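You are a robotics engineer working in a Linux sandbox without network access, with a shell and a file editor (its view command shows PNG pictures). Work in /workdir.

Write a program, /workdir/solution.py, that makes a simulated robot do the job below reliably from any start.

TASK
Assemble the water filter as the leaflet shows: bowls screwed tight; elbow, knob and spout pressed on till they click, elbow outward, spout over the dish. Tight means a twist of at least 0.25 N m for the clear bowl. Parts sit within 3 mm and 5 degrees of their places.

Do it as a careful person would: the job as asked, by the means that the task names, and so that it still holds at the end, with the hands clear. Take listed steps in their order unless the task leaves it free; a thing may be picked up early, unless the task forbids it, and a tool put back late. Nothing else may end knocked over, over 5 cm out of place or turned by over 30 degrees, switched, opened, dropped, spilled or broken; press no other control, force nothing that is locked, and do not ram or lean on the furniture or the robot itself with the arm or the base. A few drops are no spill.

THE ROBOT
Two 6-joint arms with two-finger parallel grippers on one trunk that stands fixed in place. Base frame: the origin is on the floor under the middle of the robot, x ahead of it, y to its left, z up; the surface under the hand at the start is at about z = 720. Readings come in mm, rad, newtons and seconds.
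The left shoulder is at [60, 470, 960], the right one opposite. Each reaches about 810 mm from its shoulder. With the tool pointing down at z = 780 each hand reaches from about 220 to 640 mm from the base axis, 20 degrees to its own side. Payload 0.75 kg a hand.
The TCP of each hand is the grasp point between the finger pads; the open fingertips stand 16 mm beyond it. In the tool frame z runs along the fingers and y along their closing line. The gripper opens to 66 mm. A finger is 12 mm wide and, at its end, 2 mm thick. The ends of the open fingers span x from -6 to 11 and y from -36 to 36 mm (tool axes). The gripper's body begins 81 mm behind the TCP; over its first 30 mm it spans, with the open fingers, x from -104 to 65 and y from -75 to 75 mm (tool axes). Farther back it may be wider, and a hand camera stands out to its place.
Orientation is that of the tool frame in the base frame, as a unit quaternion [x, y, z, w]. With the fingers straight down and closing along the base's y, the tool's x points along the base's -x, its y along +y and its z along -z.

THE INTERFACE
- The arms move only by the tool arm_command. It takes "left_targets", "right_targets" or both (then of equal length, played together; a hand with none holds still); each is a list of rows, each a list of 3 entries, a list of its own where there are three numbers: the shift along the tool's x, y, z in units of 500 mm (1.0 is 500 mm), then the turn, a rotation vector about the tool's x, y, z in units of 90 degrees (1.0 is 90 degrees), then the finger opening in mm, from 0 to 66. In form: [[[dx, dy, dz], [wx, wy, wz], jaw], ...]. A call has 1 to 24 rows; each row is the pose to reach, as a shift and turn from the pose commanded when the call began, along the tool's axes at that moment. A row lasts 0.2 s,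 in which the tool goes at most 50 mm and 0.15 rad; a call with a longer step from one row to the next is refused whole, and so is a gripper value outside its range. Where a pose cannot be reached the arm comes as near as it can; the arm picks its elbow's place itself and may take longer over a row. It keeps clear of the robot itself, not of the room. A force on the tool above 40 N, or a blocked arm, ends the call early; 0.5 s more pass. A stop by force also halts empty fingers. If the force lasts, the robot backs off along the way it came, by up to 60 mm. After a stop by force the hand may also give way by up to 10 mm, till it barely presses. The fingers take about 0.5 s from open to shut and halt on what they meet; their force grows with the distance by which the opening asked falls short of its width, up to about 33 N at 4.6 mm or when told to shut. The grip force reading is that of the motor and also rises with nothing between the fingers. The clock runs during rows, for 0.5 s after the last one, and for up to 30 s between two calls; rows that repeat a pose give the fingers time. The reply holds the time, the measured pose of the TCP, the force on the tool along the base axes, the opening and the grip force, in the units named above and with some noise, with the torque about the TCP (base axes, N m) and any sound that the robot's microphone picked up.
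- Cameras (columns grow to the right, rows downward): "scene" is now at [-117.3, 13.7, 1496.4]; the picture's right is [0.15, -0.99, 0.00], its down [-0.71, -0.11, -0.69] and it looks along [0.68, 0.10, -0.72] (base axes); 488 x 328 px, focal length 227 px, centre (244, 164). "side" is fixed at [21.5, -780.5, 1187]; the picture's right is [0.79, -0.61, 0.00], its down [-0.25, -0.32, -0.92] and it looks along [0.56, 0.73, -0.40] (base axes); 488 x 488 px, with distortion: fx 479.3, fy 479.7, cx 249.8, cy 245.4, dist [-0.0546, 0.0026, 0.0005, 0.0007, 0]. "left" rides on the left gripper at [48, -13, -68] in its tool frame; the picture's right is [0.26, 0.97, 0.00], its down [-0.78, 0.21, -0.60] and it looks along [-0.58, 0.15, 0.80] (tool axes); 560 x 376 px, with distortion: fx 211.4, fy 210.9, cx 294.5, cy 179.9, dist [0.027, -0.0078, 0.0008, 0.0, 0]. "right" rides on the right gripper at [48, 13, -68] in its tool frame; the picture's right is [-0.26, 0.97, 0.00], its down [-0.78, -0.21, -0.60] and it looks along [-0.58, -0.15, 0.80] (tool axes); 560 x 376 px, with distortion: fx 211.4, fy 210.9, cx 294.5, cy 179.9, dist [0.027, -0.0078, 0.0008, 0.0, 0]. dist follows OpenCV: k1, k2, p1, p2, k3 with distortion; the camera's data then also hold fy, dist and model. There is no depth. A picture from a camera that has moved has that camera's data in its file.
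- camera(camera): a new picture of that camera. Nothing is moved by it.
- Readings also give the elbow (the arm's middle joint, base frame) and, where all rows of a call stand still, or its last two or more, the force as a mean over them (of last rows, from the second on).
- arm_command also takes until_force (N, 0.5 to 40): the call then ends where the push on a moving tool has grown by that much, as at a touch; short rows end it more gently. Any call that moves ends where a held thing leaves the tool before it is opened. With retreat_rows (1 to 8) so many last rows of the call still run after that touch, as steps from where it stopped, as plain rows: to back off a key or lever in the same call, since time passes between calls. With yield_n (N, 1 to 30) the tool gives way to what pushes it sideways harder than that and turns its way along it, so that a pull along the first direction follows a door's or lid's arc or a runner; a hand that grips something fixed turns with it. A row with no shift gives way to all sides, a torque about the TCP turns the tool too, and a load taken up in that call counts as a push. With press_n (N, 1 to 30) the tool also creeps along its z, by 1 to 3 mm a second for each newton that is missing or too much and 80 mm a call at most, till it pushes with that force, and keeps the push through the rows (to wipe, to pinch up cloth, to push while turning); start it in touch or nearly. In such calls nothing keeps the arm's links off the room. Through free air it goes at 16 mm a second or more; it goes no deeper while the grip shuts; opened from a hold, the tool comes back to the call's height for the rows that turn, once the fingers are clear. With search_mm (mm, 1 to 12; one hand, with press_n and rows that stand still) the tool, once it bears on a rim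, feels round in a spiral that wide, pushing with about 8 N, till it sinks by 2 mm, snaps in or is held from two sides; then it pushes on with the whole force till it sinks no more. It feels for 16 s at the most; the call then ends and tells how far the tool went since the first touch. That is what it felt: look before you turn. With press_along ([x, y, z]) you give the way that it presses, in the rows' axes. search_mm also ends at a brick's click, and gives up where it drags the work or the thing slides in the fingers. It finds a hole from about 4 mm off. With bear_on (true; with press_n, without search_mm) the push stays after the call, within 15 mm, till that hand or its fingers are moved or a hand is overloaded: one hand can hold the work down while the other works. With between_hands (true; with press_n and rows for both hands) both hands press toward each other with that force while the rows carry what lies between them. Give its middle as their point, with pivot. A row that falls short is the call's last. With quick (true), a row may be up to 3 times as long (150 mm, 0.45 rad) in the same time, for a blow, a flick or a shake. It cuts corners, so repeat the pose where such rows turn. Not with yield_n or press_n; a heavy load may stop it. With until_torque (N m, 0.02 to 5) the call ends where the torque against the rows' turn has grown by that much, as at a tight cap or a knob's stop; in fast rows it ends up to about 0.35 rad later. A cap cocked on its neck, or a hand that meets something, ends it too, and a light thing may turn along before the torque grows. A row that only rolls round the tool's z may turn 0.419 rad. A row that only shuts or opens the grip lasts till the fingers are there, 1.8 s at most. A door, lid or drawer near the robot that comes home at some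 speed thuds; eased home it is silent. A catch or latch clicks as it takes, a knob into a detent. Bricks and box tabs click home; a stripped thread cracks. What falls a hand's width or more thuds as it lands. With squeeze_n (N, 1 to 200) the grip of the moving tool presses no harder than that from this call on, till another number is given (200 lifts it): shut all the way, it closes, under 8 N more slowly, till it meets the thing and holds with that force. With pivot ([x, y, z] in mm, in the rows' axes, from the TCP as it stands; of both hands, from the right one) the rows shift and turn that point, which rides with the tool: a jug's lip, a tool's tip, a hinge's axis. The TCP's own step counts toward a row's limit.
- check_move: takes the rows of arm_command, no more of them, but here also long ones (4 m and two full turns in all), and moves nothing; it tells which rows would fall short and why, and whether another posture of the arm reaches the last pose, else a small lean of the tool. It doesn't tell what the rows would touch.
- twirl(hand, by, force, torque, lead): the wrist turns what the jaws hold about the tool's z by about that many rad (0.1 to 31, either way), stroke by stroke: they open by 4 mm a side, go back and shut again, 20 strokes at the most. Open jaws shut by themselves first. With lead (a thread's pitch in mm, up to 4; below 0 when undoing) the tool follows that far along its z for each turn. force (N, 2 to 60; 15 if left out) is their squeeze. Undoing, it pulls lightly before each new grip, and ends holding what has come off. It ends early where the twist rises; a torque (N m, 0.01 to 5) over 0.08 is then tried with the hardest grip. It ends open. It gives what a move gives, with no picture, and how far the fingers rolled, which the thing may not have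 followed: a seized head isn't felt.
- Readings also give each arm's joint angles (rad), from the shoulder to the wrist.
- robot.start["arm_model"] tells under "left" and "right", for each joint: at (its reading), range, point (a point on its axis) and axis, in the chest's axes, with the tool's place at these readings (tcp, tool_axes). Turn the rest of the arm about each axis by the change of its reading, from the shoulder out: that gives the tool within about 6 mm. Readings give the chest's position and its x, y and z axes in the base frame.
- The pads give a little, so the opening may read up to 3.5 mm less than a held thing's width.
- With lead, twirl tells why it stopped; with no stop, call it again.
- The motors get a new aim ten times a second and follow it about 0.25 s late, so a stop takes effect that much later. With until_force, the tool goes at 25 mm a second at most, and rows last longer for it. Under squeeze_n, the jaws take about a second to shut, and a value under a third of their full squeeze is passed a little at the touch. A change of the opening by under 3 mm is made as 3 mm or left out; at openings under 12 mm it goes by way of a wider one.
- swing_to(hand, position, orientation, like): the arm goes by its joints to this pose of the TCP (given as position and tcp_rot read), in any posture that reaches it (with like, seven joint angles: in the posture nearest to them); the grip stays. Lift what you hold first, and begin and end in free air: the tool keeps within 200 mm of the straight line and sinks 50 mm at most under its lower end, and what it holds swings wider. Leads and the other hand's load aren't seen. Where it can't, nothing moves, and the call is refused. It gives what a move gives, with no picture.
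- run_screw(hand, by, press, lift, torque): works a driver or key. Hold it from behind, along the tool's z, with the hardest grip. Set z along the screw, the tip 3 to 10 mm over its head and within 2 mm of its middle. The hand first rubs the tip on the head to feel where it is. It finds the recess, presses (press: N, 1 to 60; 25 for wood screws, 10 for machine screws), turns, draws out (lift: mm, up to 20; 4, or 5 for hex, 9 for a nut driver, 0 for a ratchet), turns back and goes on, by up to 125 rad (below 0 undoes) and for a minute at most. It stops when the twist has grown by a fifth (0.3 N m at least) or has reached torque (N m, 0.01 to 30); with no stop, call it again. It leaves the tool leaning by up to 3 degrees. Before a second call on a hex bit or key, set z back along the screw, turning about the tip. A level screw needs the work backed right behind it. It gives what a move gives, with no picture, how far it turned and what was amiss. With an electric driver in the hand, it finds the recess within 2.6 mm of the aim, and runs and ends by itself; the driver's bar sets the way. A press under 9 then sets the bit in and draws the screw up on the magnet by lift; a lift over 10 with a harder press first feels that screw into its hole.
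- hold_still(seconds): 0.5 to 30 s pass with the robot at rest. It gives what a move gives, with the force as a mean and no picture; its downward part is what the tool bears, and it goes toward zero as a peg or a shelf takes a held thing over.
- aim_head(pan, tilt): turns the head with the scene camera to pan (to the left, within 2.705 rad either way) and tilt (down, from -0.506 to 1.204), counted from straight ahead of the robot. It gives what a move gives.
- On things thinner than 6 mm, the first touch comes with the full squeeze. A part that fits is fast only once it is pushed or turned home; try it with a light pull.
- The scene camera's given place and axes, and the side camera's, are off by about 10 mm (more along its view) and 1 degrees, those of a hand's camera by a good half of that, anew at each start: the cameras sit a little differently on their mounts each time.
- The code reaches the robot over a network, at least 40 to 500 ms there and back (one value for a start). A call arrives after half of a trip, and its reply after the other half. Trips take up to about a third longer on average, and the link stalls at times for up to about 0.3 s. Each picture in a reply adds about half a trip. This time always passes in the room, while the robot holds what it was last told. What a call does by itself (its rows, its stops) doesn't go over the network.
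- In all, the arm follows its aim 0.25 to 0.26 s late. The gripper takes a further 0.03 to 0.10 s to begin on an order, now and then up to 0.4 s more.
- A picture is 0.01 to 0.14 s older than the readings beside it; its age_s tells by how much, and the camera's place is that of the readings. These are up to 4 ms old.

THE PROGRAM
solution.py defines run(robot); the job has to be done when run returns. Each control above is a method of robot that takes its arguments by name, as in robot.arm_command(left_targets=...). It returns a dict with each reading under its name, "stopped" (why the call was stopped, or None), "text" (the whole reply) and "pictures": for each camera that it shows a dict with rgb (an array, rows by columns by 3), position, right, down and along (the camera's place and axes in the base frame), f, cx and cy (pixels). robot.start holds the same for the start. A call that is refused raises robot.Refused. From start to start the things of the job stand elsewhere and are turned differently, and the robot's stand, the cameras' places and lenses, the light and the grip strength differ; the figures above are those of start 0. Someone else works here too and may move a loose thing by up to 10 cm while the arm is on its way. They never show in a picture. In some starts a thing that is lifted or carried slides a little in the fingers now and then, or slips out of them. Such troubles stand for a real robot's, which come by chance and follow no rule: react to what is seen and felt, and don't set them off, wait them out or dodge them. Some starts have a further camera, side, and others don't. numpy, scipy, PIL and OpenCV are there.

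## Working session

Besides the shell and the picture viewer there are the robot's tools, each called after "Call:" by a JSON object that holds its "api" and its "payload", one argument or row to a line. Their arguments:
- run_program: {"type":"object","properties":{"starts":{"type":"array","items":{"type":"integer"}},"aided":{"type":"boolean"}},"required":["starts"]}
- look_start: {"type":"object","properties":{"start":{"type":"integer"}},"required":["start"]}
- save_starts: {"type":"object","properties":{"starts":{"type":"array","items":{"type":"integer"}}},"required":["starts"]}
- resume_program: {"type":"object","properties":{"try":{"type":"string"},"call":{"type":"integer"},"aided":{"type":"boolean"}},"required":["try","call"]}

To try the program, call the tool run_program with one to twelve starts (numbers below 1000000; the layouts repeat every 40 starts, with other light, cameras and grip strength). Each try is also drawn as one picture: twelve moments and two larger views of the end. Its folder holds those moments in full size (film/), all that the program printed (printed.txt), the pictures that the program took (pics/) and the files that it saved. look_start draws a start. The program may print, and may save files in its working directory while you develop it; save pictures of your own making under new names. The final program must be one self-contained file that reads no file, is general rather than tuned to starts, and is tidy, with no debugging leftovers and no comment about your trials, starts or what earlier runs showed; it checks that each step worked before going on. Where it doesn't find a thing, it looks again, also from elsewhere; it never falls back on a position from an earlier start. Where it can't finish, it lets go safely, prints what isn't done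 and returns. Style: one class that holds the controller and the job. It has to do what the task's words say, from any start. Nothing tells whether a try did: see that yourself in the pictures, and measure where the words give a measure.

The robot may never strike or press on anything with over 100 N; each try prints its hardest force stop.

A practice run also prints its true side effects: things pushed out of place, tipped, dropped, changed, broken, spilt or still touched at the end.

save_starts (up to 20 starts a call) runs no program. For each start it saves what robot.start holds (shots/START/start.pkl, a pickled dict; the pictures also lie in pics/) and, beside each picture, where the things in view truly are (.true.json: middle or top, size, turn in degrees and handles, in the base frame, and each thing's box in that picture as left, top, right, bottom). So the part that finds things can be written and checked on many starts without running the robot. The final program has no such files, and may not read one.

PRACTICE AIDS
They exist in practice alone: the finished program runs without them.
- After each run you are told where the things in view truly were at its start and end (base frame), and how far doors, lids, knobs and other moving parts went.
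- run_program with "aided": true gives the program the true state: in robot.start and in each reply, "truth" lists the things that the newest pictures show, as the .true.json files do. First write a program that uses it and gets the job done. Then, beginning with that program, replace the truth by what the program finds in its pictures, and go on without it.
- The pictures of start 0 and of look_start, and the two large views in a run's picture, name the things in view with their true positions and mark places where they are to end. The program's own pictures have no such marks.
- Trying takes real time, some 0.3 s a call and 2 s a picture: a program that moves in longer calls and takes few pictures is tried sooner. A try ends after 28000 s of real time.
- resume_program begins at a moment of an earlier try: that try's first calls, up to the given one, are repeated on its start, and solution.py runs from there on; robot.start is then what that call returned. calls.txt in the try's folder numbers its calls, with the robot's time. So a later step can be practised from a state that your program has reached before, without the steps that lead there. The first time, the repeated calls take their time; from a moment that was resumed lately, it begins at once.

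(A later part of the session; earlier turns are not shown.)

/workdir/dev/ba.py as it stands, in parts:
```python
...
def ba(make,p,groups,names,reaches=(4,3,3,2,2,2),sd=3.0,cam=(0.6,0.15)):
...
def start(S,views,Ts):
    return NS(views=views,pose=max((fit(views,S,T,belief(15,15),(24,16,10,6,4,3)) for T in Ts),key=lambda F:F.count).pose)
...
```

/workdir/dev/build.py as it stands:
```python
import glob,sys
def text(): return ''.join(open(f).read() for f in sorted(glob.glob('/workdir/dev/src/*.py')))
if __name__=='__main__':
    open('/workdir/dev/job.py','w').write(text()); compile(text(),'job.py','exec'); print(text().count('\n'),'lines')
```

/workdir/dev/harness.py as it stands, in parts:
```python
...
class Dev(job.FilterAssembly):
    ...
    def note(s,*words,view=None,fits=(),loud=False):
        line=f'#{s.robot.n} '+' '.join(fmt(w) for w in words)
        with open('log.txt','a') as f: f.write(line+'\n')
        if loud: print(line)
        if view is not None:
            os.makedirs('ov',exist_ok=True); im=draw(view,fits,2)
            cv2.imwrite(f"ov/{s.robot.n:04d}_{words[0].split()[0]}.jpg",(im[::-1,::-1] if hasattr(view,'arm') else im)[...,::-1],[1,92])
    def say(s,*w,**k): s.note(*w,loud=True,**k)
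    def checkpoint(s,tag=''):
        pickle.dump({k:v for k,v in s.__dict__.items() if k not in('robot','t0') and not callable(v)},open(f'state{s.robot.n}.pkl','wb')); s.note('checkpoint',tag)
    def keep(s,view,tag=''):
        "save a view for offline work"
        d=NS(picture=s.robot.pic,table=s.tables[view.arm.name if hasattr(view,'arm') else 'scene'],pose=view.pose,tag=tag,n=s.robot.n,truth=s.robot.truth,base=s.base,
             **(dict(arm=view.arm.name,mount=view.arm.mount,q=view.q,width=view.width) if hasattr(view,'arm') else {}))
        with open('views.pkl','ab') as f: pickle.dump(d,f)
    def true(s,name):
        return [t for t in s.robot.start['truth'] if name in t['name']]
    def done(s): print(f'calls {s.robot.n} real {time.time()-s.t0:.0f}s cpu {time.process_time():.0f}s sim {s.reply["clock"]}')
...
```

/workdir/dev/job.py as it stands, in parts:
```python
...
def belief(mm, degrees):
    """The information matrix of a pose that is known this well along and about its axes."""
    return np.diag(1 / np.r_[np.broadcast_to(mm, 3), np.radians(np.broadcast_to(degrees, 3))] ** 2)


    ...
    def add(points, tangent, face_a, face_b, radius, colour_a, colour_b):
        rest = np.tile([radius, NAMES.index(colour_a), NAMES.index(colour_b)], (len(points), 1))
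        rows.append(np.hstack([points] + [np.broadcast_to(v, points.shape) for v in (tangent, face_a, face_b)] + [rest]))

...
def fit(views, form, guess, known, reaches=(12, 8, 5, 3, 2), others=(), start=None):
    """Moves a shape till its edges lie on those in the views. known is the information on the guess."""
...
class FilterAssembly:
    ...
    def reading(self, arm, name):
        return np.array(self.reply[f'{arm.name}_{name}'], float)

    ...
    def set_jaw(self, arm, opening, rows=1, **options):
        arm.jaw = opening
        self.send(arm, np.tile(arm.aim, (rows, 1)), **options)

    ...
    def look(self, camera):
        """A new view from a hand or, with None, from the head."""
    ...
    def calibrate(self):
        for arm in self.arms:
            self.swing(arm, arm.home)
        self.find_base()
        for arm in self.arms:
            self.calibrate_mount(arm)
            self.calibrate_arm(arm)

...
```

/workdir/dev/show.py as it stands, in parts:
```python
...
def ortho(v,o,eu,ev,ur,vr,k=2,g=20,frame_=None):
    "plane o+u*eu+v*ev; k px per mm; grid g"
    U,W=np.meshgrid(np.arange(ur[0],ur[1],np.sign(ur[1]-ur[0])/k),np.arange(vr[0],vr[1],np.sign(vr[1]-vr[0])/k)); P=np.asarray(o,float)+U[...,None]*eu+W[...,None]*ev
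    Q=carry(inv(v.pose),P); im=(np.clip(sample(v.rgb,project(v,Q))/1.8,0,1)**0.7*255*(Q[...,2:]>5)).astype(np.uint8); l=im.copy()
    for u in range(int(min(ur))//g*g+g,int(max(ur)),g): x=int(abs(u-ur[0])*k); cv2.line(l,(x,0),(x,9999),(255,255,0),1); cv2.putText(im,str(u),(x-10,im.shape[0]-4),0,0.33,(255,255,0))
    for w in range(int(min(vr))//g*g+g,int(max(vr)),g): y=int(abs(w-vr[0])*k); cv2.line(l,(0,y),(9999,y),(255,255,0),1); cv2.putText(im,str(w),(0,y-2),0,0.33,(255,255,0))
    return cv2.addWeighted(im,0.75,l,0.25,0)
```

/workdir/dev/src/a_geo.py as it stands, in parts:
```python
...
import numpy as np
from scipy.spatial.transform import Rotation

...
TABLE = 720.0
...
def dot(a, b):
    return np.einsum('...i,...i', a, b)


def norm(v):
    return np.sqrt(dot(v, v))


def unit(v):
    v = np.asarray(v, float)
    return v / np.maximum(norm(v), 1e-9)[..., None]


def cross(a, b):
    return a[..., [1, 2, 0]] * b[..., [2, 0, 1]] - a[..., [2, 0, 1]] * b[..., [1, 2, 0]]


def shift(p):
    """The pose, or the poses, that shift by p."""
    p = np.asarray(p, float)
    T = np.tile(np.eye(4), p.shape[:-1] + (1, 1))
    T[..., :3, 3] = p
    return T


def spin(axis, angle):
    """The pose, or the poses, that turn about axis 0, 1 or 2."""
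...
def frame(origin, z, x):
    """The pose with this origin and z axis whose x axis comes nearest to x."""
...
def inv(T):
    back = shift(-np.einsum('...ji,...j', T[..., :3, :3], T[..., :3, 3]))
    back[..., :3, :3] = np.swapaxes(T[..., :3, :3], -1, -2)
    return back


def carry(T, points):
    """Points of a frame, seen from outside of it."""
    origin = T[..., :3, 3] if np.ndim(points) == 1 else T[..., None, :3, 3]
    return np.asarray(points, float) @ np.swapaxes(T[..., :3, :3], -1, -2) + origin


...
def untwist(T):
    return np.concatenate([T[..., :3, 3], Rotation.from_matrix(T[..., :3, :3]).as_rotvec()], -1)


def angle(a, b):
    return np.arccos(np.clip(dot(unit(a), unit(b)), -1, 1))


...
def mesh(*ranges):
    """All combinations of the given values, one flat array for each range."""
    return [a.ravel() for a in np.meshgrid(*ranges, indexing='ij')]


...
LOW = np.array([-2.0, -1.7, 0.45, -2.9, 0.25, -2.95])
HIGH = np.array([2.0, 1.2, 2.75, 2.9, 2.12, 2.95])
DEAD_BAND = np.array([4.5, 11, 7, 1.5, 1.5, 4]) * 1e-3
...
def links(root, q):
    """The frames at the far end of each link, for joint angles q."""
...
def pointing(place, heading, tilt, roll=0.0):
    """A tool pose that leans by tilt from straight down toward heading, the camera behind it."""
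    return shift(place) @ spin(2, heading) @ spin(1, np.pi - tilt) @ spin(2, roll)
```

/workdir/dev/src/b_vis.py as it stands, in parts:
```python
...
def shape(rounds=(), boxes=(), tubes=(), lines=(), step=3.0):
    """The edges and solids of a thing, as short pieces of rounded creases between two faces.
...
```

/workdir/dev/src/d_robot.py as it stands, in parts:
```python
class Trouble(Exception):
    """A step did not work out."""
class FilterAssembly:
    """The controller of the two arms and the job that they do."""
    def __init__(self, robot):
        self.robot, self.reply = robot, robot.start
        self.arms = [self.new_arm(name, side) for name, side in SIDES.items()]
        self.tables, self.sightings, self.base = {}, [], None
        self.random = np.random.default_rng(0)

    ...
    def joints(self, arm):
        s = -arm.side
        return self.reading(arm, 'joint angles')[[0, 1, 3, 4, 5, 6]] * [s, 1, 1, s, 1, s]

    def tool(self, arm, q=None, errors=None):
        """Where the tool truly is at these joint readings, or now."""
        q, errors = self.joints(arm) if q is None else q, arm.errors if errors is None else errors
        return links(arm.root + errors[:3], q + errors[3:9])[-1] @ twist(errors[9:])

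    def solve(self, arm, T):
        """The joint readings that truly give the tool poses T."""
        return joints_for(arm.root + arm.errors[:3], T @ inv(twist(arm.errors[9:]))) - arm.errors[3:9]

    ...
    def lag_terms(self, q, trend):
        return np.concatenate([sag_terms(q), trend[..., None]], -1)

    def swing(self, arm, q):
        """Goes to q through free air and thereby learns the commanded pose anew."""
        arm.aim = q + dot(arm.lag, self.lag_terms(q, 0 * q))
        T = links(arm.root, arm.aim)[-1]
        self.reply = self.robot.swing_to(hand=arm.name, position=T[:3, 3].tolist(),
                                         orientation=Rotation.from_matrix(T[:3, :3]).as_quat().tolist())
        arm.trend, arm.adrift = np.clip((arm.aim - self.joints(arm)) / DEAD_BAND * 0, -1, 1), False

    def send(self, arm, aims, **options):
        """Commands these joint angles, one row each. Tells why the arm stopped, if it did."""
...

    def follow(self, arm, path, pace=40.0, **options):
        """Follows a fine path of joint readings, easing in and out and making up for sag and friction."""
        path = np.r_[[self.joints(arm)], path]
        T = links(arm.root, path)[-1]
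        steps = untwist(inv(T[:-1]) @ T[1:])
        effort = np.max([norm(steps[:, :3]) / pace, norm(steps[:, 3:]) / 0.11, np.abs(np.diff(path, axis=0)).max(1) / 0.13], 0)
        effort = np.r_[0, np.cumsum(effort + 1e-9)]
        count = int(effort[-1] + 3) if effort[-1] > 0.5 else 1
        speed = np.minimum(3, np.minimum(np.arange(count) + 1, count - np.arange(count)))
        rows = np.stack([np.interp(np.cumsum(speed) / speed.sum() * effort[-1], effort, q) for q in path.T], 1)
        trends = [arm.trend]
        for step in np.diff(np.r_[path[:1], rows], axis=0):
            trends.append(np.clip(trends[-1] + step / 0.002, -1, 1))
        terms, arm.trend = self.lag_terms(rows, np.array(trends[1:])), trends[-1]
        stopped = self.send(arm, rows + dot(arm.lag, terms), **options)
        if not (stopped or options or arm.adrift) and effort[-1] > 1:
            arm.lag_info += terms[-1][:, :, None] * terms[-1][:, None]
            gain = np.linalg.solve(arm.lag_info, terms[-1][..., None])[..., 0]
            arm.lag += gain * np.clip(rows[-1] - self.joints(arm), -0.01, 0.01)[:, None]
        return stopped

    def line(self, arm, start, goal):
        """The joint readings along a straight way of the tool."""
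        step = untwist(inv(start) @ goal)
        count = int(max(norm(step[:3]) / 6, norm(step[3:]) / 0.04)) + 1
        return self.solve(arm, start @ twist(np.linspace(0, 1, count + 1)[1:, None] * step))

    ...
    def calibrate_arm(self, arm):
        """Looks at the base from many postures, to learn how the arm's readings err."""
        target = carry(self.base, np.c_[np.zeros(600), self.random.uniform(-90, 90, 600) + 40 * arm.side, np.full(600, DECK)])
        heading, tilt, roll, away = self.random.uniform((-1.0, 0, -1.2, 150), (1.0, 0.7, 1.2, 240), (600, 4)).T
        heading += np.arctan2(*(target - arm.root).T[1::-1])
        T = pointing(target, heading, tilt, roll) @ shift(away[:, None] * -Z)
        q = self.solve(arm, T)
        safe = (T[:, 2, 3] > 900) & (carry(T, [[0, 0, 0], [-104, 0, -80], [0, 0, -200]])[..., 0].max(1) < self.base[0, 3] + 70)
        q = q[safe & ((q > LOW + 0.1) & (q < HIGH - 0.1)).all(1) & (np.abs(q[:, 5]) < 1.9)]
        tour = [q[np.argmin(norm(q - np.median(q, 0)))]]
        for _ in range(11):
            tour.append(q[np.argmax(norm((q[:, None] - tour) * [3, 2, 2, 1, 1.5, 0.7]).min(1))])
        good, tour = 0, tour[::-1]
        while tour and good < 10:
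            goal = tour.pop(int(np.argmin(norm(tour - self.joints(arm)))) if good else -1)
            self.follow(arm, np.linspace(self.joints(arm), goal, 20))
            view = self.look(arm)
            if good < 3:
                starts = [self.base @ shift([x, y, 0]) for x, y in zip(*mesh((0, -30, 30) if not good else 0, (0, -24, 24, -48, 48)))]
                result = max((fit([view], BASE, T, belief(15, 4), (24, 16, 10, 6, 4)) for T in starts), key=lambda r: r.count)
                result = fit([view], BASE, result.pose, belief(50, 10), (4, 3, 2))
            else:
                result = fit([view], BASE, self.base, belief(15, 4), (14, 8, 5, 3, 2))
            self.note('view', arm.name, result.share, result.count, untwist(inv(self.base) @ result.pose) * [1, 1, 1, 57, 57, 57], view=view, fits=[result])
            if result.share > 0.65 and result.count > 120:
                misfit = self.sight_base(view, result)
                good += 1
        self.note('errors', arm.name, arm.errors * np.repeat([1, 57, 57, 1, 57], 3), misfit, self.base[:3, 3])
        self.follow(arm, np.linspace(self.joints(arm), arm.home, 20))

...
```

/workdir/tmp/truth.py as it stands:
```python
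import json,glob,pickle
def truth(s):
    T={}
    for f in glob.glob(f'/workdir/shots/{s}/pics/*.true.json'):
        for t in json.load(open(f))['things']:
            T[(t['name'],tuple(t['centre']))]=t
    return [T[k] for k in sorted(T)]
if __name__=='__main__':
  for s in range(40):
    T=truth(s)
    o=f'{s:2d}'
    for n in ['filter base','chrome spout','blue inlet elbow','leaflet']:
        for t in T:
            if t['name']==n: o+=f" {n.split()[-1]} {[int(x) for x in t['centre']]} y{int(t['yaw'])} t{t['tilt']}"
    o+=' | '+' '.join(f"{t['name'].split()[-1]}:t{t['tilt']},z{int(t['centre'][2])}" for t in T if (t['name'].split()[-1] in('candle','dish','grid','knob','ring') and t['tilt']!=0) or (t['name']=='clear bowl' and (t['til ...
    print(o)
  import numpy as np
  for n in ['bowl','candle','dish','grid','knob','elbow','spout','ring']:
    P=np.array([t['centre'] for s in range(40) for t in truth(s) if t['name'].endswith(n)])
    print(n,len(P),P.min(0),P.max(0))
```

View /workdir/tmp/s.png

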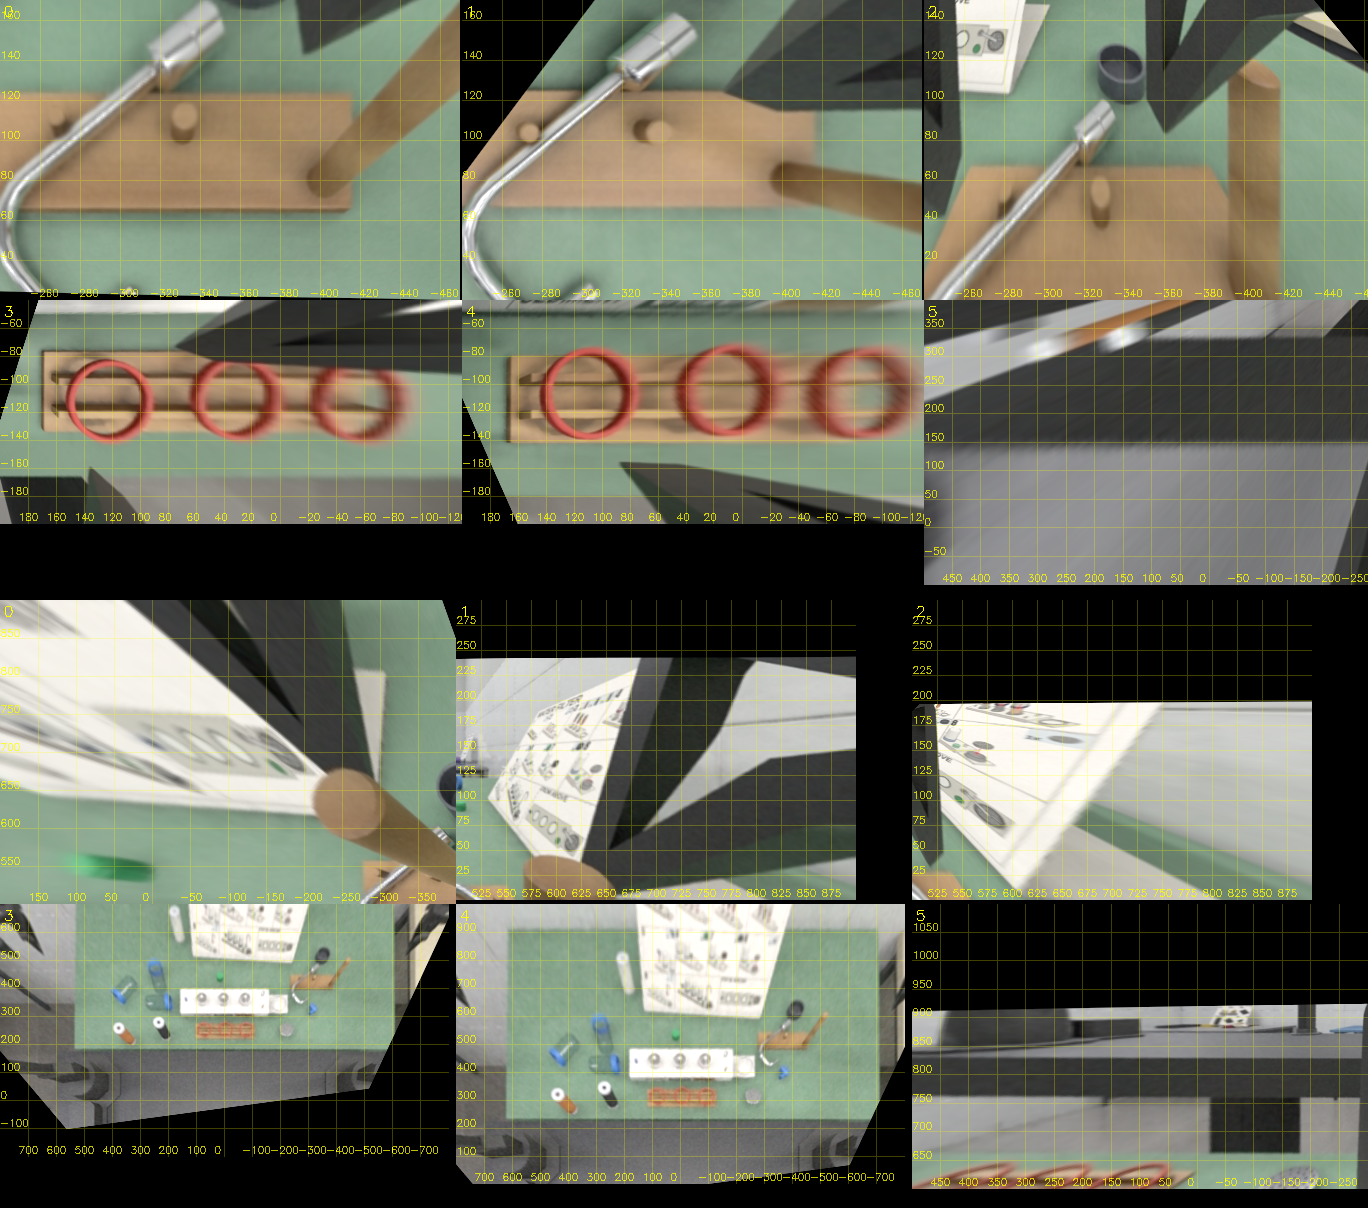

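```bash
cd /workdir
cat > dev/src/c_models.py <<'EOF'


# ---------------------------------------------------------------- the things

NECKS = (133.7, 46.5, -40.7)
DECK, NECK_TOP, TRAY, PEG_TOP = 27.5, 42.7, 9.7, 41.4
INLET, TAP, OUTLET, SEAT = (0.2, 198.8), (-27.9, -113.9), (24.25, -114), (0, -185)
UPRIGHT = np.eye(4)


def bulk(rounds=(), boxes=()):
    """The room that a thing takes: cylinders (foot, axis, length, radius, bore) and boxes (corners)."""
    rounds = [(np.array(foot, float), unit(axis), *sizes) for foot, axis, *sizes in rounds]
    balls, turn = [], np.linspace(0, 2 * np.pi, 10, endpoint=False)
    for foot, axis, length, radius, _ in rounds:
        if length > 2 * radius or radius < 6:
            heights = np.linspace(min(radius, length / 2), max(length - radius, length / 2), int(length / max(radius, 8)) + 1)
            balls += [np.r_[foot + height * axis, radius] for height in heights]
        if radius >= 6:
            rim = carry(frame(foot, axis, axis[[1, 2, 0]]), radius * np.c_[np.cos(turn), np.sin(turn), 0 * turn])
            balls += list(np.c_[np.r_[rim, rim + length * axis], np.zeros(20)])
    balls += [np.r_[corner, 0] for low, high in boxes for corner in zip(*mesh(*zip(low, high)))]
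    return NS(rounds=rounds, boxes=np.reshape(boxes, (-1, 2, 3)), balls=np.array(balls))


def distance(room, points):
    """How far points, given in a thing's frame, are outside of it."""
    beyond = []
    for foot, axis, length, radius, bore in room.rounds:
        height = (points - foot) @ axis
        out = norm(points - foot - height[..., None] * axis)
        beyond.append(np.stack([np.maximum(out - radius, bore - out) if bore else out - radius, np.maximum(-height, height - length)], -1))
    beyond += [np.maximum(low - points, points - high) for low, high in room.boxes]
    return np.min([norm(np.maximum(b, 0)) + np.minimum(b.max(-1), 0) for b in beyond], 0)


def hand_balls(side, width):
    """Balls that cover the hand at this opening, as x, y, z and radius in the tool's frame."""
    balls = [(x, y * (width / 2 + out), 16 - depth, 0.03 * depth)
             for depth in (0, 6, 13, 22, 33, 46, 62) for y in (1, -1) for x in (8 + 0.25 * depth, -3 - 0.36 * depth)
             for out in (0.1 * depth, 2.3 + min(0.435 * depth, 25))]
    balls += [(x, y, -84, 23) for x in (-14, 8) for y in (-58, -29, 0, 29, 58)]
    balls += [(44, -10 * side, -75, 25), (-96, 0, -111, 28), (-58, 0, -116, 26), (0, 0, -125, 34), (0, 0, -165, 34), (0, 0, -205, 42)]
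    return np.array(balls)


def grips(point, width, tilts, headings=(0,), pad=8.0, penalty=0.0):
    """Ways to hold a thing, with a point of it between the pads, pad mm beyond the TCP."""
    heading, tilt = np.radians(mesh(headings, tilts))
    return [(T, width, penalty) for T in pointing(np.array(point, float), heading, tilt) @ shift([-2.5, 0, -pad])]


def kind(form, room, holds, rests, rise, symmetric=True, squeeze=200):
    """A kind of part. Its origin is where it meets its seat, and z points up from there."""
    poses, widths, penalties = map(np.array, zip(*holds))
    return NS(form=form, room=room, holds=poses, widths=widths, penalties=penalties, rests=rests, rise=rise,
              symmetric=symmetric, squeeze=squeeze)


def lying(height, droop=0.0, roll=0.0):
    return shift(height * Z) @ spin(1, np.radians(90 + droop)) @ spin(2, np.radians(roll))


def ring_kind():
    turn = np.linspace(0, 2 * np.pi, 49)
    form = shape(tubes=[(np.c_[27 * np.cos(turn), 27 * np.sin(turn), 0 * turn + 2], 1.8, 'red')])
    return kind(form, bulk([((0, 0, 0), Z, 4, 29, 25)]), grips((0, 0, 2), 58, range(-60, 61, 10), pad=12), [UPRIGHT], 25, squeeze=2)


def candle_kind(colour):
    form = shape([((0, 0, 0), Z, 4.5, 20.4, 0, 0.7, 'grey', 'f'), ((0, 0, 4.5), Z, 85.5, 19.8, 0, 0, colour, 's'),
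                  ((0, 0, 90), Z, 4.5, 20.4, 6.4, 0.7, 'grey grey black', 'tTf')])
    holds = grips((0, 0, 78), 40, range(-90, 91, 10)) + grips((0, 0, 58), 40, range(-90, 91, 15), penalty=0.3)
    return kind(form, bulk([((0, 0, 0), Z, 95, 20.5, 0)]), holds, [UPRIGHT, lying(20.5)], 38)


def bowl_kind():
    form = shape([((0, 0, 0), Z, 16, 29, 24.6, 0.7, 'blue', 'sftFT'), ((0, 0, 16), Z, 83, 26, 25.99, 5, 'glass', 'st')])
    holds = grips((0, 0, 80), 52, range(-100, 101, 10)) + grips((0, 0, 55), 52, range(-105, 106, 15), penalty=0.3)
    return kind(form, bulk([((0, 0, 0), Z, 16, 29, 0), ((0, 0, 16), Z, 83, 26, 0)]), holds, [UPRIGHT, lying(29.5, 2)], 104)


def elbow_kind():
    form = shape([((0, 0, 0), Z, 31, 9.6, 5, 0.7, 'blue', 'sf'), ((0, 0, 24), Z, 10, 9.6, 0, 3, 'blue', 't'),
                  ((0, 0, 24.8), X, 21.2, 6.1, 0, 0, 'blue', 's'), ((21.2, 0, 24.8), X, 5.1, 7.3, 0, 0.7, 'blue', 'sft')], step=1.5)
    holds = (grips((0, 0, 23), 19, range(-70, 71, 10), (0, 180))
             + grips((8.3, 0, 24.8), 36, range(-70, 71, 10), (90, -90), pad=10, penalty=1.0))
    return kind(form, bulk([((0, 0, 0), Z, 34, 9.6, 0), ((0, 0, 24.8), X, 26.3, 7.3, 0)]), holds,
                [UPRIGHT, lying(9.6, 2, 85), lying(9.6, 2, -85)], 25, symmetric=False)


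def knob_kind():
    form = shape([((0, 0, 0), Z, 21, 14, 0, 1.5, 'green', 'sft')], step=2)
    return kind(form, bulk([((0, 0, 0), Z, 21, 14, 0)]), grips((0, 0, 13), 28, range(-70, 71, 10)), [UPRIGHT], 25)


def dish_kind():
    form = shape([((0, 0, 0), Z, 23.6, 28, 24.3, 0.7, 'slate slate black', 'sftT')])
    return kind(form, bulk([((0, 0, 0), Z, 24, 28, 0)]), grips((0, 0, 16), 56, range(-60, 61, 10), pad=10), [UPRIGHT], 20)


def grid_kind():
    form = shape([((0, 0, 5), Z, 9, 28, 0, 0.7, 'chrome table', 't'), ((0, 0, 13.9), Z, 0.1, 28, 0, 0, 'table chrome', 't')])
    return kind(form, bulk([((0, 0, 0), Z, 14, 28, 0)]), grips((0, 0, 10), 56, range(-60, 61, 10), pad=12), [UPRIGHT], 20)


def spout_kind():
    x, z = np.array([(0, 30), (0, 130), (9, 143.5), (20, 151), (55, 152), (71, 145.5), (75, 132), (75.5, 112)]).T
    tube = np.c_[x, 0 * x, z]
    form = shape([((0, 0, 0), Z, 31, 9.8, 0, 0.7, 'chrome', 'sft')], tubes=[(tube, 4.1, 'chrome')])
    room = bulk([((0, 0, 0), Z, 31, 10.5, 0)] + [(a, b - a, norm(b - a), 4.5, 0) for a, b in zip(tube, tube[1:])])
    tilts = [sign * tilt for sign in (1, -1) for tilt in (35, 50, 65, 80, 95)]
    holds = (grips((0, 0, 75), 9, tilts, range(0, 360, 30), pad=11) + grips((0, 0, 110), 9, tilts, range(0, 360, 30), pad=11, penalty=0.3)
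             + grips((0, 0, 18), 20, tilts, range(0, 360, 30), pad=10, penalty=0.3))
    return kind(form, room, holds, [lying(10.5, 2.5, 90), lying(10.5, 2.5, -90)], 25, symmetric=False)


def base_kind():
    necks = [((0, y, DECK), Z, NECK_TOP - DECK, 24.5, 21.05) for y in NECKS]
    spigots = [((0, y, DECK), Z, 22.1, 5.9, 0) for y in NECKS]
    pegs = [((*place, DECK), Z, PEG_TOP - DECK, radius, 0) for place, radius in ((INLET, 4.8), (TAP, 3.9), (OUTLET, 6.4))]
    seat = ((*SEAT, TRAY), Z, 6.3, 32, 28.8)
    block, tray = ((-49.9, -141.5, 0), (49.9, 223.5, DECK)), ((-37.8, -223.5, 0), (37.8, -138.5, TRAY))
    form = shape([(*r, 0, 'white white shade', 'T') for r in necks + [seat]] + [(*r, 0, 'shade white', 't') for r in spigots]
                 + [(*r, 0.7, colour, 'st') for r, colour in zip(pegs, ('blue', 'brass', 'shade'))],
                 [(*block, 4.75, 'white'), (*tray, 1, 'white')])
    return NS(form=form, room=bulk(necks + spigots + pegs + [seat], [block, tray]))


KINDS = dict(ring=ring_kind(), sediment=candle_kind('shade'), carbon=candle_kind('black'), ceramic=candle_kind('orange'),
             bowl=bowl_kind(), elbow=elbow_kind(), knob=knob_kind(), dish=dish_kind(), grid=grid_kind(), spout=spout_kind())
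BASE = base_kind()
BASE_PROBES = (('white', DECK, 1.0, np.c_[*mesh((-36, 36), np.linspace(-130, 210, 12))]),
               ('white', TRAY, 0.2, np.c_[*mesh((-20, 20), (-170, -205))]),
               ('table', DECK, 0.4, np.c_[*mesh((-90, 68), np.linspace(-130, 210, 8))]),
               ('table', DECK, 0.3, np.c_[*mesh((-30, 0, 30), (-250, 244))]))
RACK = bulk(boxes=[((-141, -112, 0), (-80, 167, 4)), ((-101, -105, 0), (-93, 160, 12)), ((-128, -105, 0), (-120, 160, 12))])
STAND = bulk([((-14, -78, 0), Z, 116, 12, 0), ((8, -5, 0), Z, 20, 7, 0), ((8, 54, 0), Z, 20, 5, 0)], [((-29, -90, 0), (29, 90, 5))])
LEAFLET = bulk(boxes=[((-5, -215, 0), (100, 215, 302))])
BENCH = bulk(boxes=[((-400, -700, 750), (158, 700, 835))])
EOF
python3 - <<'EOF'
s=open('/workdir/dev/src/d_robot.py').read()
a=s.index("    def follow(self"); b=s.index("    def line(self")
s=s[:a]+'''    def follow(self, arm, path, pace=40.0, afresh=False, **options):
        """Follows a fine path of joint readings, easing in and out and making up for sag and friction.

        Afresh, the aims come from the model of the lag alone; else they go on from the last aim.
        """
        path = np.r_[[self.joints(arm)], path]
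        T = links(arm.root, path)[-1]
        steps = untwist(inv(T[:-1]) @ T[1:])
        effort = np.max([norm(steps[:, :3]) / pace, norm(steps[:, 3:]) / 0.11, np.abs(np.diff(path, axis=0)).max(1) / 0.13], 0)
        effort = np.r_[0, np.cumsum(effort + 1e-9)]
        count = int(effort[-1] + 3) if effort[-1] > 0.5 else 1
        speed = np.minimum(3, np.minimum(np.arange(count + 1), count + 1 - np.arange(count + 1)))
        rows = np.stack([np.interp(np.cumsum(speed) / speed.sum() * effort[-1], effort, q) for q in path.T], 1)
        trends = [arm.trend]
        for step in np.diff(rows, axis=0):
            trends.append(np.clip(trends[-1] + step / 0.001, -1, 1))
        terms, arm.trend = self.lag_terms(rows, np.array(trends)), trends[-1]
        aims = rows + dot(arm.lag, terms)
        fade = np.minimum(np.arange(count)[:, None] / 3, 1) if afresh else 0
        stopped = self.send(arm, aims[1:] + (arm.aim - aims[0]) * (1 - fade), **options)
        if afresh and count > 4 and not (stopped or arm.adrift):
            arm.lag_info += terms[-1][:, :, None] * terms[-1][:, None]
            gain = np.linalg.solve(arm.lag_info, terms[-1][..., None])[..., 0]
            arm.lag += gain * np.clip(rows[-1] - self.joints(arm), -0.01, 0.01)[:, None]
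        return stopped

    def glide(self, arm, goal, pace=15.0, **options):
        """Moves the tool straight to a pose."""
        return self.follow(arm, self.line(arm, self.tool(arm), goal), pace, **options)

    def settle(self, arm, goal, point, axis, tolerance=0.5):
        """Brings a point that rides with the tool onto its place at the goal, most exactly across the axis.

        The big joints stick and slip, so small errors are left to the wrist.
        """
        weights = np.r_[np.diag([3.0, 3, 0.5]) @ frame(np.zeros(3), axis, axis[[1, 2, 0]] + 0.1)[:3, :3].T @ np.eye(3, 6),
                        60 * np.eye(3, 6, 3)]

        def error(q):
            T = self.tool(arm, q)
            return np.concatenate([carry(goal, point) - carry(T, point), untwist(goal @ inv(T))[..., 3:]], -1)

        for attempt in range(8):
            q = self.joints(arm)
            miss, far = error(q), np.abs(self.solve(arm, goal) - q) > np.array([5, 5, 5, 0, 0, 0]) * 1e-3 * (1 + attempt / 4)
            if norm(cross(miss[:3], axis)) < tolerance and not far[:3].any():
                break
            J = weights @ (miss - error(q + 1e-4 * np.eye(6))).T * 1e4 * far
            self.follow(arm, [q + np.linalg.solve(J.T @ J + 400 * np.eye(6), J.T @ weights @ miss)])
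        miss = error(self.joints(arm))
        self.note('settled', attempt, miss * [1, 1, 1, 57, 57, 57])
        return miss

'''+s[b:]
s=s.replace("self.follow(arm, np.linspace(self.joints(arm), goal, 20))","self.follow(arm, np.linspace(self.joints(arm), goal, 20), afresh=True)").replace("self.follow(arm, np.linspace(self.joints(arm), arm.home, 20))","self.follow(arm, np.linspace(self.joints(arm), arm.home, 20), afresh=True)")
s=s.replace("fit([view], BASE,","fit([view], BASE.form,").replace("np.clip((arm.aim - self.joints(arm)) / DEAD_BAND * 0, -1, 1), False","np.clip((q - self.joints(arm)) / DEAD_BAND, -1, 1), False")
s=s.replace("self.tables, self.sightings, self.base = {}, [], None","self.tables, self.sightings, self.base, self.things, self.fixtures = {}, [], None, [], []")
open('/workdir/dev/src/d_robot.py','w').write(s)
EOF
cat > dev/src/e_plan.py <<'EOF'

    # ------------------------------------------------------------ planning

    def obstacles(self, without=()):
        """The room and pose of all that stands about."""
        things = [(thing.kind.room, thing.pose) for thing in self.things
                  if thing.pose is not None and not any(thing is other for other in without)]
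        return [(BASE.room, self.base), (RACK, self.base), (BENCH, np.eye(4))] + self.fixtures + things

    @staticmethod
    def gaps(points, radii, obstacles):
        """The gap between each ball and the nearest obstacle, up to 30 mm."""
        gap = np.minimum(points[..., 2] - TABLE - radii, 30)
        radii, (x, y, z) = np.broadcast_to(radii, gap.shape), np.moveaxis(points, -1, 0).copy()
        reach = radii + 30
        for room, pose in obstacles:
            corners, pad = carry(pose, room.balls[:, :3]), room.balls[:, 3].max() + 2
            low, high = corners.min(0) - pad, corners.max(0) + pad
            near = (z - reach < high[2]) & (y + reach > low[1]) & (y - reach < high[1]) & (x + reach > low[0]) & (x - reach < high[0])
            if near.any():
                gap[near] = np.minimum(gap[near], distance(room, carry(inv(pose), points[near])) - radii[near])
        return gap

    def clearance(self, arm, q, balls, obstacles):
        """The least gap around the forearm and the balls that ride with the tool, for each posture."""
        frames = links(arm.root + arm.errors[:3], q + arm.errors[3:9])
        points = np.concatenate([carry(frames[-1], balls[:, :3]), carry(frames[2], np.outer((-50, -110, -170), Z))], -2)
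        return self.gaps(points, np.r_[balls[:, 3], 40, 40, 40], obstacles).min(-1)

    def swept_balls(self, arm):
        balls = hand_balls(arm.side, min(arm.jaw, 66) if arm.load is None else arm.load.width)
        if arm.load is None:
            return balls
        load = arm.load.thing.kind.room.balls
        return np.r_[balls, np.c_[carry(arm.load.pose, load[:, :3]), load[:, 3]]]

    @staticmethod
    def strain(q):
        """A cost that grows as a posture nears the arm's limits."""
        room = np.minimum(q - LOW, HIGH - q)
        cost = (np.maximum(1 - room / [0.3, 0.2, 0.45, 0.4, 0.35, 0.8], 0) ** 2).sum(-1)
        return np.where(room.min(-1) > 0, 2 * cost + 0.03 * (q[..., 3] ** 2 + q[..., 5] ** 2), np.inf)

    def route(self, arm, goal):
        """A fine path in joint space that keeps clear of everything, through random waypoints if need be."""
        ends, balls = np.array([self.joints(arm), goal]), self.swept_balls(arm)
        obstacles = self.obstacles([arm.load.thing] if arm.load else [])
        spread = self.random.uniform([-0.2, -0.6, -0.35, -0.2, -0.35, -0.2], [0.2, 0, 0.35, 0.2, 0.35, 0.2], (60, 6))
        share = np.clip(self.random.uniform(-0.7, 1.7, (60, 1)), 0, 1)
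        nodes = np.clip(ends[0] + share * (ends[1] - ends[0]) + spread * self.random.uniform(0.2, 1, (60, 1)), LOW, HIGH)
        nodes = np.r_[ends, [arm.home], nodes[self.clearance(arm, nodes, balls, obstacles) > 22]]
        at_ends, lever = self.clearance(arm, ends, balls, obstacles), [600, 600, 500, 200, 280, 110]
        lengths, checked = norm((nodes[:, None] - nodes) * lever) + 60, set()
        while True:
            total, before = dijkstra(lengths, indices=1, return_predecessors=True)
            if np.isinf(total[0]):
                raise Trouble('no free way for the arm')
            node, path = 0, []
            while node != 1:
                leg = node, before[node]
                path.append(np.linspace(*nodes[list(leg)], int(lengths[leg] / 12)))
                if leg not in checked:
                    allowed = np.minimum((at_ends - 1 + 0.1 * norm((path[-1][:, None] - ends) * lever)).min(1), 18)
                    if (self.clearance(arm, path[-1], balls, obstacles) < allowed).any():
                        lengths[leg] = lengths[leg[::-1]] = 0
                        break
                    checked.add(leg)
                node = leg[1]
            else:
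                return np.concatenate(path)

    def travel(self, arm, goal):
        """Goes to a posture through free air, the other arm out of the way."""
        for other in self.arms:
            if other is not arm and norm(self.joints(other) - other.home) > 0.15:
                self.follow(other, self.route(other, other.home), afresh=True)
                self.swing(other, other.home)
        if self.follow(arm, self.route(arm, goal), 30 if arm.load else 42, afresh=not arm.adrift):
            raise Trouble('the arm met something on its way')

    def handling_costs(self, arm, thing, pose, rise, turns, holds=None):
        """The cost and tool pose of each hold on a thing at this pose, at the best of the turns about its z."""
        kind, holds = thing.kind, np.arange(len(thing.kind.holds)) if holds is None else holds
        T = pose @ spin(2, np.asarray(turns, float)) @ kind.holds[holds, None]
        q = self.solve(arm, np.stack([T, T @ shift(-STAND_OFF / 2 * Z), T @ shift(-STAND_OFF * Z), shift(rise * Z) @ T]))
        cost = self.strain(q).max(0) + np.where(np.abs(q - q[0]).max((0, -1)) > 1.0, np.inf, 0) + 0.6 * (1 + T[..., 2, 2])
        others = self.obstacles([thing])
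        for width in np.unique(kind.widths[holds]):
            balls = hand_balls(arm.side, opening_for(width))
            for stage in range(4):
                live = np.isfinite(cost) & (kind.widths[holds, None] == width)
                if live.any():
                    gap = self.clearance(arm, q[stage][live], balls, others)
                    cost[live] += np.where(gap < 1.2, np.inf, (stage == 0) * 3 / np.maximum(gap, 1))
        best = np.arange(len(holds)), cost.argmin(1)
        return cost[best] + self.self_collisions(arm, kind)[holds], T[best]

    @staticmethod
    def self_collisions(arm, kind):
        """Infinite for the holds in which the open hand would touch the thing itself."""
        balls = np.array([hand_balls(arm.side, opening_for(width)) for width in kind.widths])
        gaps = [distance(kind.room, carry(kind.holds @ shift(-back * Z), balls[..., :3])) - balls[..., 3] for back in (0, 15, 30)]
        return np.where(np.min(gaps, (0, 2)) < 2, np.inf, 0)

    def free_sites(self, thing):
        """A few roomy places on the table, spread over where the hands reach best."""
        x, y = mesh(np.arange(-165, 140, 15.0), np.arange(-420, 430, 15.0))
        places = carry(self.base, np.c_[x, y, 0 * x])
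        room = self.gaps(places + 45 * Z, 40.0, [(r, shift(45 * Z) @ pose) for r, pose in self.obstacles([thing])] + self.obstacles([thing]))
        return places[room > 0]

    def plan(self, thing):
        """The next move of a thing toward its seat: the arm, the hold, and where it is taken and put."""
        kind, goal = thing.kind, self.base @ thing.seat
        turns = AROUND if kind.symmetric else [0]
        moves = []
        for arm in self.arms:
            take, take_at = self.handling_costs(arm, thing, thing.pose, LIFT, turns)
            put, put_at = self.handling_costs(arm, thing, goal, kind.rise, turns)
            hold = np.argmin(take + put + kind.penalties)
            moves.append(NS(cost=(take + put + kind.penalties)[hold], arm=arm, hold=hold, take=take_at[hold], put=put_at[hold], final=True))
        return min(moves, key=lambda move: move.cost)
EOF
python3 - <<'EOF'
s=open('/workdir/dev/src/c_models.py').read()
s=s.replace("UPRIGHT = np.eye(4)\n","UPRIGHT = np.eye(4)\nAROUND = np.radians(np.arange(0, 360, 15))\nSTAND_OFF, LIFT = 55.0, 40.0\n")
s=s.replace("def grips(","def opening_for(width):\n    return min(width + 16.0, 66.0)\n\n\ndef grips(")
open('/workdir/dev/src/c_models.py','w').write(s)
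s=open('/workdir/dev/src/a_geo.py').read()
s=s.replace("from scipy.spatial.transform","from scipy.sparse.csgraph import dijkstra\nfrom scipy.spatial.transform")
open('/workdir/dev/src/a_geo.py','w').write(s)
EOF
python3 dev/build.py
cat >> dev/harness.py <<'EOF'
NAMEMAP={'red seal ring':'ring','sediment candle':'sediment','carbon candle':'carbon','ceramic candle':'ceramic','drip dish':'dish','drip grid':'grid','clear bowl':'bowl','blue inlet elbow':'elbow','green knob':'knob','chrome spout':'spout'}
def true_world(J,truth,off=(0,0,0)):
    "things from truth; lying ones get candidate poses"
    J.things=[]; J.fixtures=[]
    for t in truth:
        c=np.array(t['centre'])+off
        if t['name']=='leaflet': J.fixtures.append((LEAFLET,shift([c[0],c[1],720])@spin(2,np.radians(t['yaw']+90))@shift([-96,0,0])@spin(1,np.radians(27))))
        if t['name'] not in NAMEMAP: continue
        n=NAMEMAP[t['name']]; mid=dict(elbow=(8.3,0,17),spout=(35,0,78)).get(n,(0,0,t['size'][2]/2))
        th=NS(name=n,kind=KINDS[n],true=t,pose=shift(c-mid),options=None,seat=None,done=False)
        if t['tilt']>20:
            th.options=[shift(c)@spin(2,y)@spin(1,np.radians(t['tilt']))@spin(2,r)@shift(-np.array(mid)) for y in np.radians(t['yaw']+np.arange(0,360,90 if n=='bowl' else 30)) for r in((0,) if n=='bowl' else (np.pi/2,-np.pi/2))]; th.pose=th.options[0]
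        J.things.append(th)
EOF
cat > tmp/a.py <<'EOF'
import sys; sys.path[:0]=['/workdir/dev','/workdir/tmp']
from harness import *
from truth import truth
for s in(12,2): print([(t['name'],t['yaw'],t['tilt']) for t in truth(s) if t['tilt']>20])
class R: start=pickle.load(open('shots/12/start.pkl','rb'))
J=FilterAssembly(R); T=truth(12); true_world(J,T); J.base=shift([425,-48,720])
for th in J.things:
    if th.name in('ring','carbon','bowl','knob','dish','grid'):
        th.seat=shift([0,NECKS[1],DECK]) if th.name in('ring','carbon','bowl') else shift([*TAP,DECK]) if th.name=='knob' else shift([*SEAT,TRAY+(19 if th.name=='grid' else 0)])
        t=time.time(); m=J.plan(th); print(th.name,m.cost,m.arm.name,np.degrees(angle(m.take[:3,2],-Z)),np.degrees(angle(m.put[:3,2],-Z)),time.time()-t)
        if np.isfinite(m.cost): t=time.time(); print(len(J.route(m.arm,J.solve(m.arm,m.take@shift(-55*Z)))),time.time()-t)
EOF
python3 tmp/a.py
```

```text
917 lines
[('blue inlet elbow', -49.0, 92), ('chrome spout', -140.0, 90), ('clear bowl', 90.0, 92), ('clear bowl', -40.0, 92), ('clear bowl', -166.0, 92)]
[('blue inlet elbow', 14.0, 92), ('chrome spout', -33.0, 88), ('clear bowl', -37.0, 92), ('clear bowl', -122.0, 92), ('clear bowl', 17.0, 92)]
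carbon 0.2962009738883419 left 9.999999999999975 9.999999999999975 0.06795501708984375
51 0.004239082336425781
bowl 1.0665950193071252 left 32.00000000000003 59.99999999999996 0.05999302864074707
51 0.00538945198059082
bowl 0.899338008456003 left 32.000000000000014 59.999999999999986 0.0567317008972168
52 0.0049190521240234375
bowl 1.1217259191713376 left 35.05939905899689 59.999999999999986 0.07032608985900879
45 0.005613565444946289
dish 1.2507171361316018 right 0.0 0.0 0.07095932960510254
63 0.005950450897216797
grid 0.7788180054030741 right 9.999999999999975 9.999999999999975 0.07761216163635254
41 0.0043888092041015625
knob 3.5512605694036083 right 29.999999999999993 29.999999999999993 0.0702207088470459
41 0.004651308059692383
ring inf left 59.99999999999997 59.99999999999997 0.05583000183105469
ring inf left 59.99999999999997 59.99999999999997 0.05662226676940918
ring inf left 59.99999999999997 59.99999999999997 0.05538225173950195
```

```bash
cd /workdir; cat > dev/src/f_handle.py <<'EOF'

    # ------------------------------------------------------------ taking and putting

    def screens(self, thing):
        """The shapes that may hide a thing, or the base, from a camera."""
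        near = [(other.kind.form, other.pose) for other in self.things
                if other is not thing and other.pose is not None and other.name != 'ring']
        return near + ([(BASE.form, self.base)] if thing else [])

    def refit(self, views, thing, guess, mm=10, degrees=10, reaches=(14, 8, 5, 3, 2)):
        """Fits a resting thing, which is free to slide and turn on the table and hardly else."""
        turn = np.kron(np.eye(2), guess[:3, :3])
        tilt = 6 if thing.name == 'spout' else 1.5
        return fit(views, thing.kind.form, guess, turn.T @ belief((mm, mm, tilt), (tilt, tilt, degrees)) @ turn, reaches, self.screens(thing))

    def take(self, thing, move):
        arm, kind = move.arm, thing.kind
        hold, width = inv(thing.pose) @ move.take, kind.widths[move.hold]
        arm.jaw = opening_for(width)
        self.travel(arm, self.solve(arm, move.take @ shift(-STAND_OFF * Z)))
        for back in (25, 0):
            view = self.look(arm)
            result = self.refit([view], thing, thing.pose, *((10, 10) if back else (3, 4, (6, 3, 2))))
            self.note('close', thing.name, result.share, result.count, untwist(inv(thing.pose) @ result.pose) * [1, 1, 1, 57, 57, 57], view=view, fits=[result])
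            if result.share < 0.4:
                raise Trouble(f'the {thing.name} is not where it was')
            thing.pose = result.pose
            self.glide(arm, thing.pose @ hold @ shift(-back * Z))
        self.settle(arm, thing.pose @ hold, 8 * Z, self.tool(arm)[:3, 2], 0.8)
        self.set_jaw(arm, 0, squeeze_n=kind.squeeze)
        arm.load = NS(thing=thing, pose=inv(self.tool(arm)) @ thing.pose, width=width)
        self.note('gripped', self.reading(arm, 'width'), self.reading(arm, 'grasp_force'))
        self.glide(arm, shift(LIFT * Z) @ self.tool(arm))
        self.check_load(arm)

    def check_load(self, arm, mm=4, degrees=6):
        load, view = arm.load, self.look(arm)
        result = fit([view], load.thing.kind.form, self.tool(arm) @ load.pose, belief(mm, degrees), (14, 8, 5, 3, 2))
        self.note('held', load.thing.name, result.share, result.count, untwist(inv(self.tool(arm) @ load.pose) @ result.pose) * [1, 1, 1, 57, 57, 57],
                  self.reading(arm, 'width'), view=view, fits=[result])
        load.thing.pose, load.pose = result.pose, inv(self.tool(arm)) @ result.pose
        return view

    def check_base(self, view):
        result = fit([view], BASE.form, self.base, belief(2, 0.4), (8, 5, 3, 2), self.screens(None))
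        self.note('base', result.share, result.count, untwist(inv(self.base) @ result.pose) * [1, 1, 1, 57, 57, 57], view=view, fits=[result])
        return result.pose

    def aligned(self, arm, seat):
        """The tool pose that has the load on this seat, turned as it is now if it is round."""
        if arm.load.thing.kind.symmetric:
            seat = frame(seat[:3, 3], seat[:3, 2], (self.tool(arm) @ arm.load.pose)[:3, 0])
        return seat @ inv(arm.load.pose)

    def hover(self, thing, move, height):
        """Brings the load to this height over its seat and returns the tool pose that would seat it."""
        arm = move.arm
        seat = frame((self.base @ thing.seat)[:3, 3], Z, (move.put @ arm.load.pose)[:3, 0] if thing.kind.symmetric else (self.base @ thing.seat)[:3, 0])
        self.travel(arm, self.solve(arm, shift(thing.kind.rise * Z) @ seat @ inv(arm.load.pose)))
        goal = self.aligned(arm, self.check_base(self.check_load(arm, 2, 3)) @ thing.seat)
        self.glide(arm, shift(thing.kind.rise * Z) @ goal)
        self.glide(arm, shift(height * Z) @ goal)
        self.settle(arm, shift(height * Z) @ goal, arm.load.pose[:3, 3], Z)
        return goal

    def release(self, arm):
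        load, arm.load = arm.load, None
        load.thing.pose = self.tool(arm) @ load.pose
        self.set_jaw(arm, opening_for(load.width))
        self.glide(arm, self.tool(arm) @ shift(-STAND_OFF * Z))
EOF
python3 - <<'EOF'
s=open('/workdir/dev/src/e_plan.py').read()
s=s.replace("self.handling_costs(arm, thing, goal, kind.rise, turns)","self.handling_costs(arm, thing, shift(kind.drop * Z) @ goal, kind.rise, turns)")
open('/workdir/dev/src/e_plan.py','w').write(s)
s=open('/workdir/dev/src/c_models.py').read()
s=s.replace("squeeze=200):","squeeze=200, drop=0.0):").replace("squeeze=squeeze)","squeeze=squeeze, drop=drop)").replace("25, squeeze=2)","25, squeeze=2, drop=8)")
open('/workdir/dev/src/c_models.py','w').write(s)
EOF
python3 dev/build.py
cat >> dev/harness.py <<'EOF'
def seats(J):
    by=lambda n:sorted([t for t in J.things if t.name==n],key=lambda t:-t.pose[1,3])
    for y,r,c,b in zip(NECKS,by('ring'),('sediment','carbon','ceramic'),by('bowl')):
        r.seat=shift([0,y,DECK]); by(c)[0].seat=shift([0,y,DECK]); b.seat=shift([0,y,DECK+4])
    by('elbow')[0].seat=shift([*INLET,DECK])@spin(2,np.pi/2); by('knob')[0].seat=shift([*TAP,DECK]); by('dish')[0].seat=shift([*SEAT,TRAY]); by('grid')[0].seat=shift([*SEAT,TRAY+19])
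    by('spout')[0].seat=shift([*OUTLET,DECK])@spin(2,np.arctan2(SEAT[1]-OUTLET[1],SEAT[0]-OUTLET[0])); return by
def cheat(J):
    "initial world from truth, lying things resolved by edge fits in two views"
    tr=J.robot.start['truth']; true_world(J,tr,np.r_[J.base[:2,3]-J.true('base')[0]['centre'][:2],0]); J.fixtures.append((STAND,J.base@shift([95,-326,0])))
    for a in J.arms:
        V=[]
        for T in(pointing([400,330*a.side,960],-0.2*a.side,0.0),pointing([500,330*a.side,930],-0.4*a.side,0.1),pointing([430,160*a.side,940],-0.5*a.side,0.1)):
            J.travel(a,J.solve(a,T)); V.append(J.look(a)); J.keep(V[-1],'survey')
        for th in J.things:
            if th.options and (th.name=='bowl')==(a.side>0):
                F=max((J.refit(V,th,T,reaches=(10,6,3,2)) for T in th.options),key=lambda F:F.count); th.pose=F.pose; J.note('found',th.name,F.share,F.count,F.pose[:3,3],F.pose[:3,2],th.true['yaw'])
    seats(J)
def named(J,n): return sorted([t for t in J.things if t.name==n],key=lambda t:-(t.seat[1,3]))
def state(J,a,tag=''):
    r=J.reply; J.say(tag,'stop',r['stopped'],'tcp',J.tool(a)[:3,3],*(['load',untwist(inv(J.base@a.load.thing.seat)@J.tool(a)@a.load.pose)*[1,1,1,57,57,57]] if a.load else []),'F',J.reading(a,'wrist_force'),'M',J.reading(a,'moment'),'w',J.reading(a,'width'),J.reading(a,'grasp_force'),
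        ' | '.join(l for l in r['text'].split('\n') if not l.startswith(('left_','right_','chest','head','clock'))))
def where(J,a,n):
    J.look(a); b=np.array(J.true('base')[0]['centre'])
    for t in J.robot.truth:
        if n in t['name'] or 'base' in t['name']: J.say('  truth',t['name'],np.array(t['centre'])-b+[0,0,26],t['yaw'],t['tilt'],t['foot_top_z'])
EOF
cat > solution.py <<'EOF'
import sys; sys.path.insert(0,'/workdir/dev')
from harness import *
def run(robot):
    J=Dev(robot); J.calibrate(); cheat(J); J.checkpoint('cal')
    for th in named(J,'ring'):
        m=J.plan(th); a=m.arm; J.say(th.name,m.cost,a.name,np.degrees(angle(m.take[:3,2],-Z)))
        J.take(th,m); state(J,a,'taken'); g=J.hover(th,m,19); state(J,a,'hover'); J.checkpoint('hover')
        J.glide(a,shift(6*Z)@g,pace=4); state(J,a,'down'); J.check_load(a); J.release(a); where(J,a,'ring'); J.check_base(J.look(a))
    J.checkpoint('rings'); J.done()
EOF
```

```text
987 lines
```

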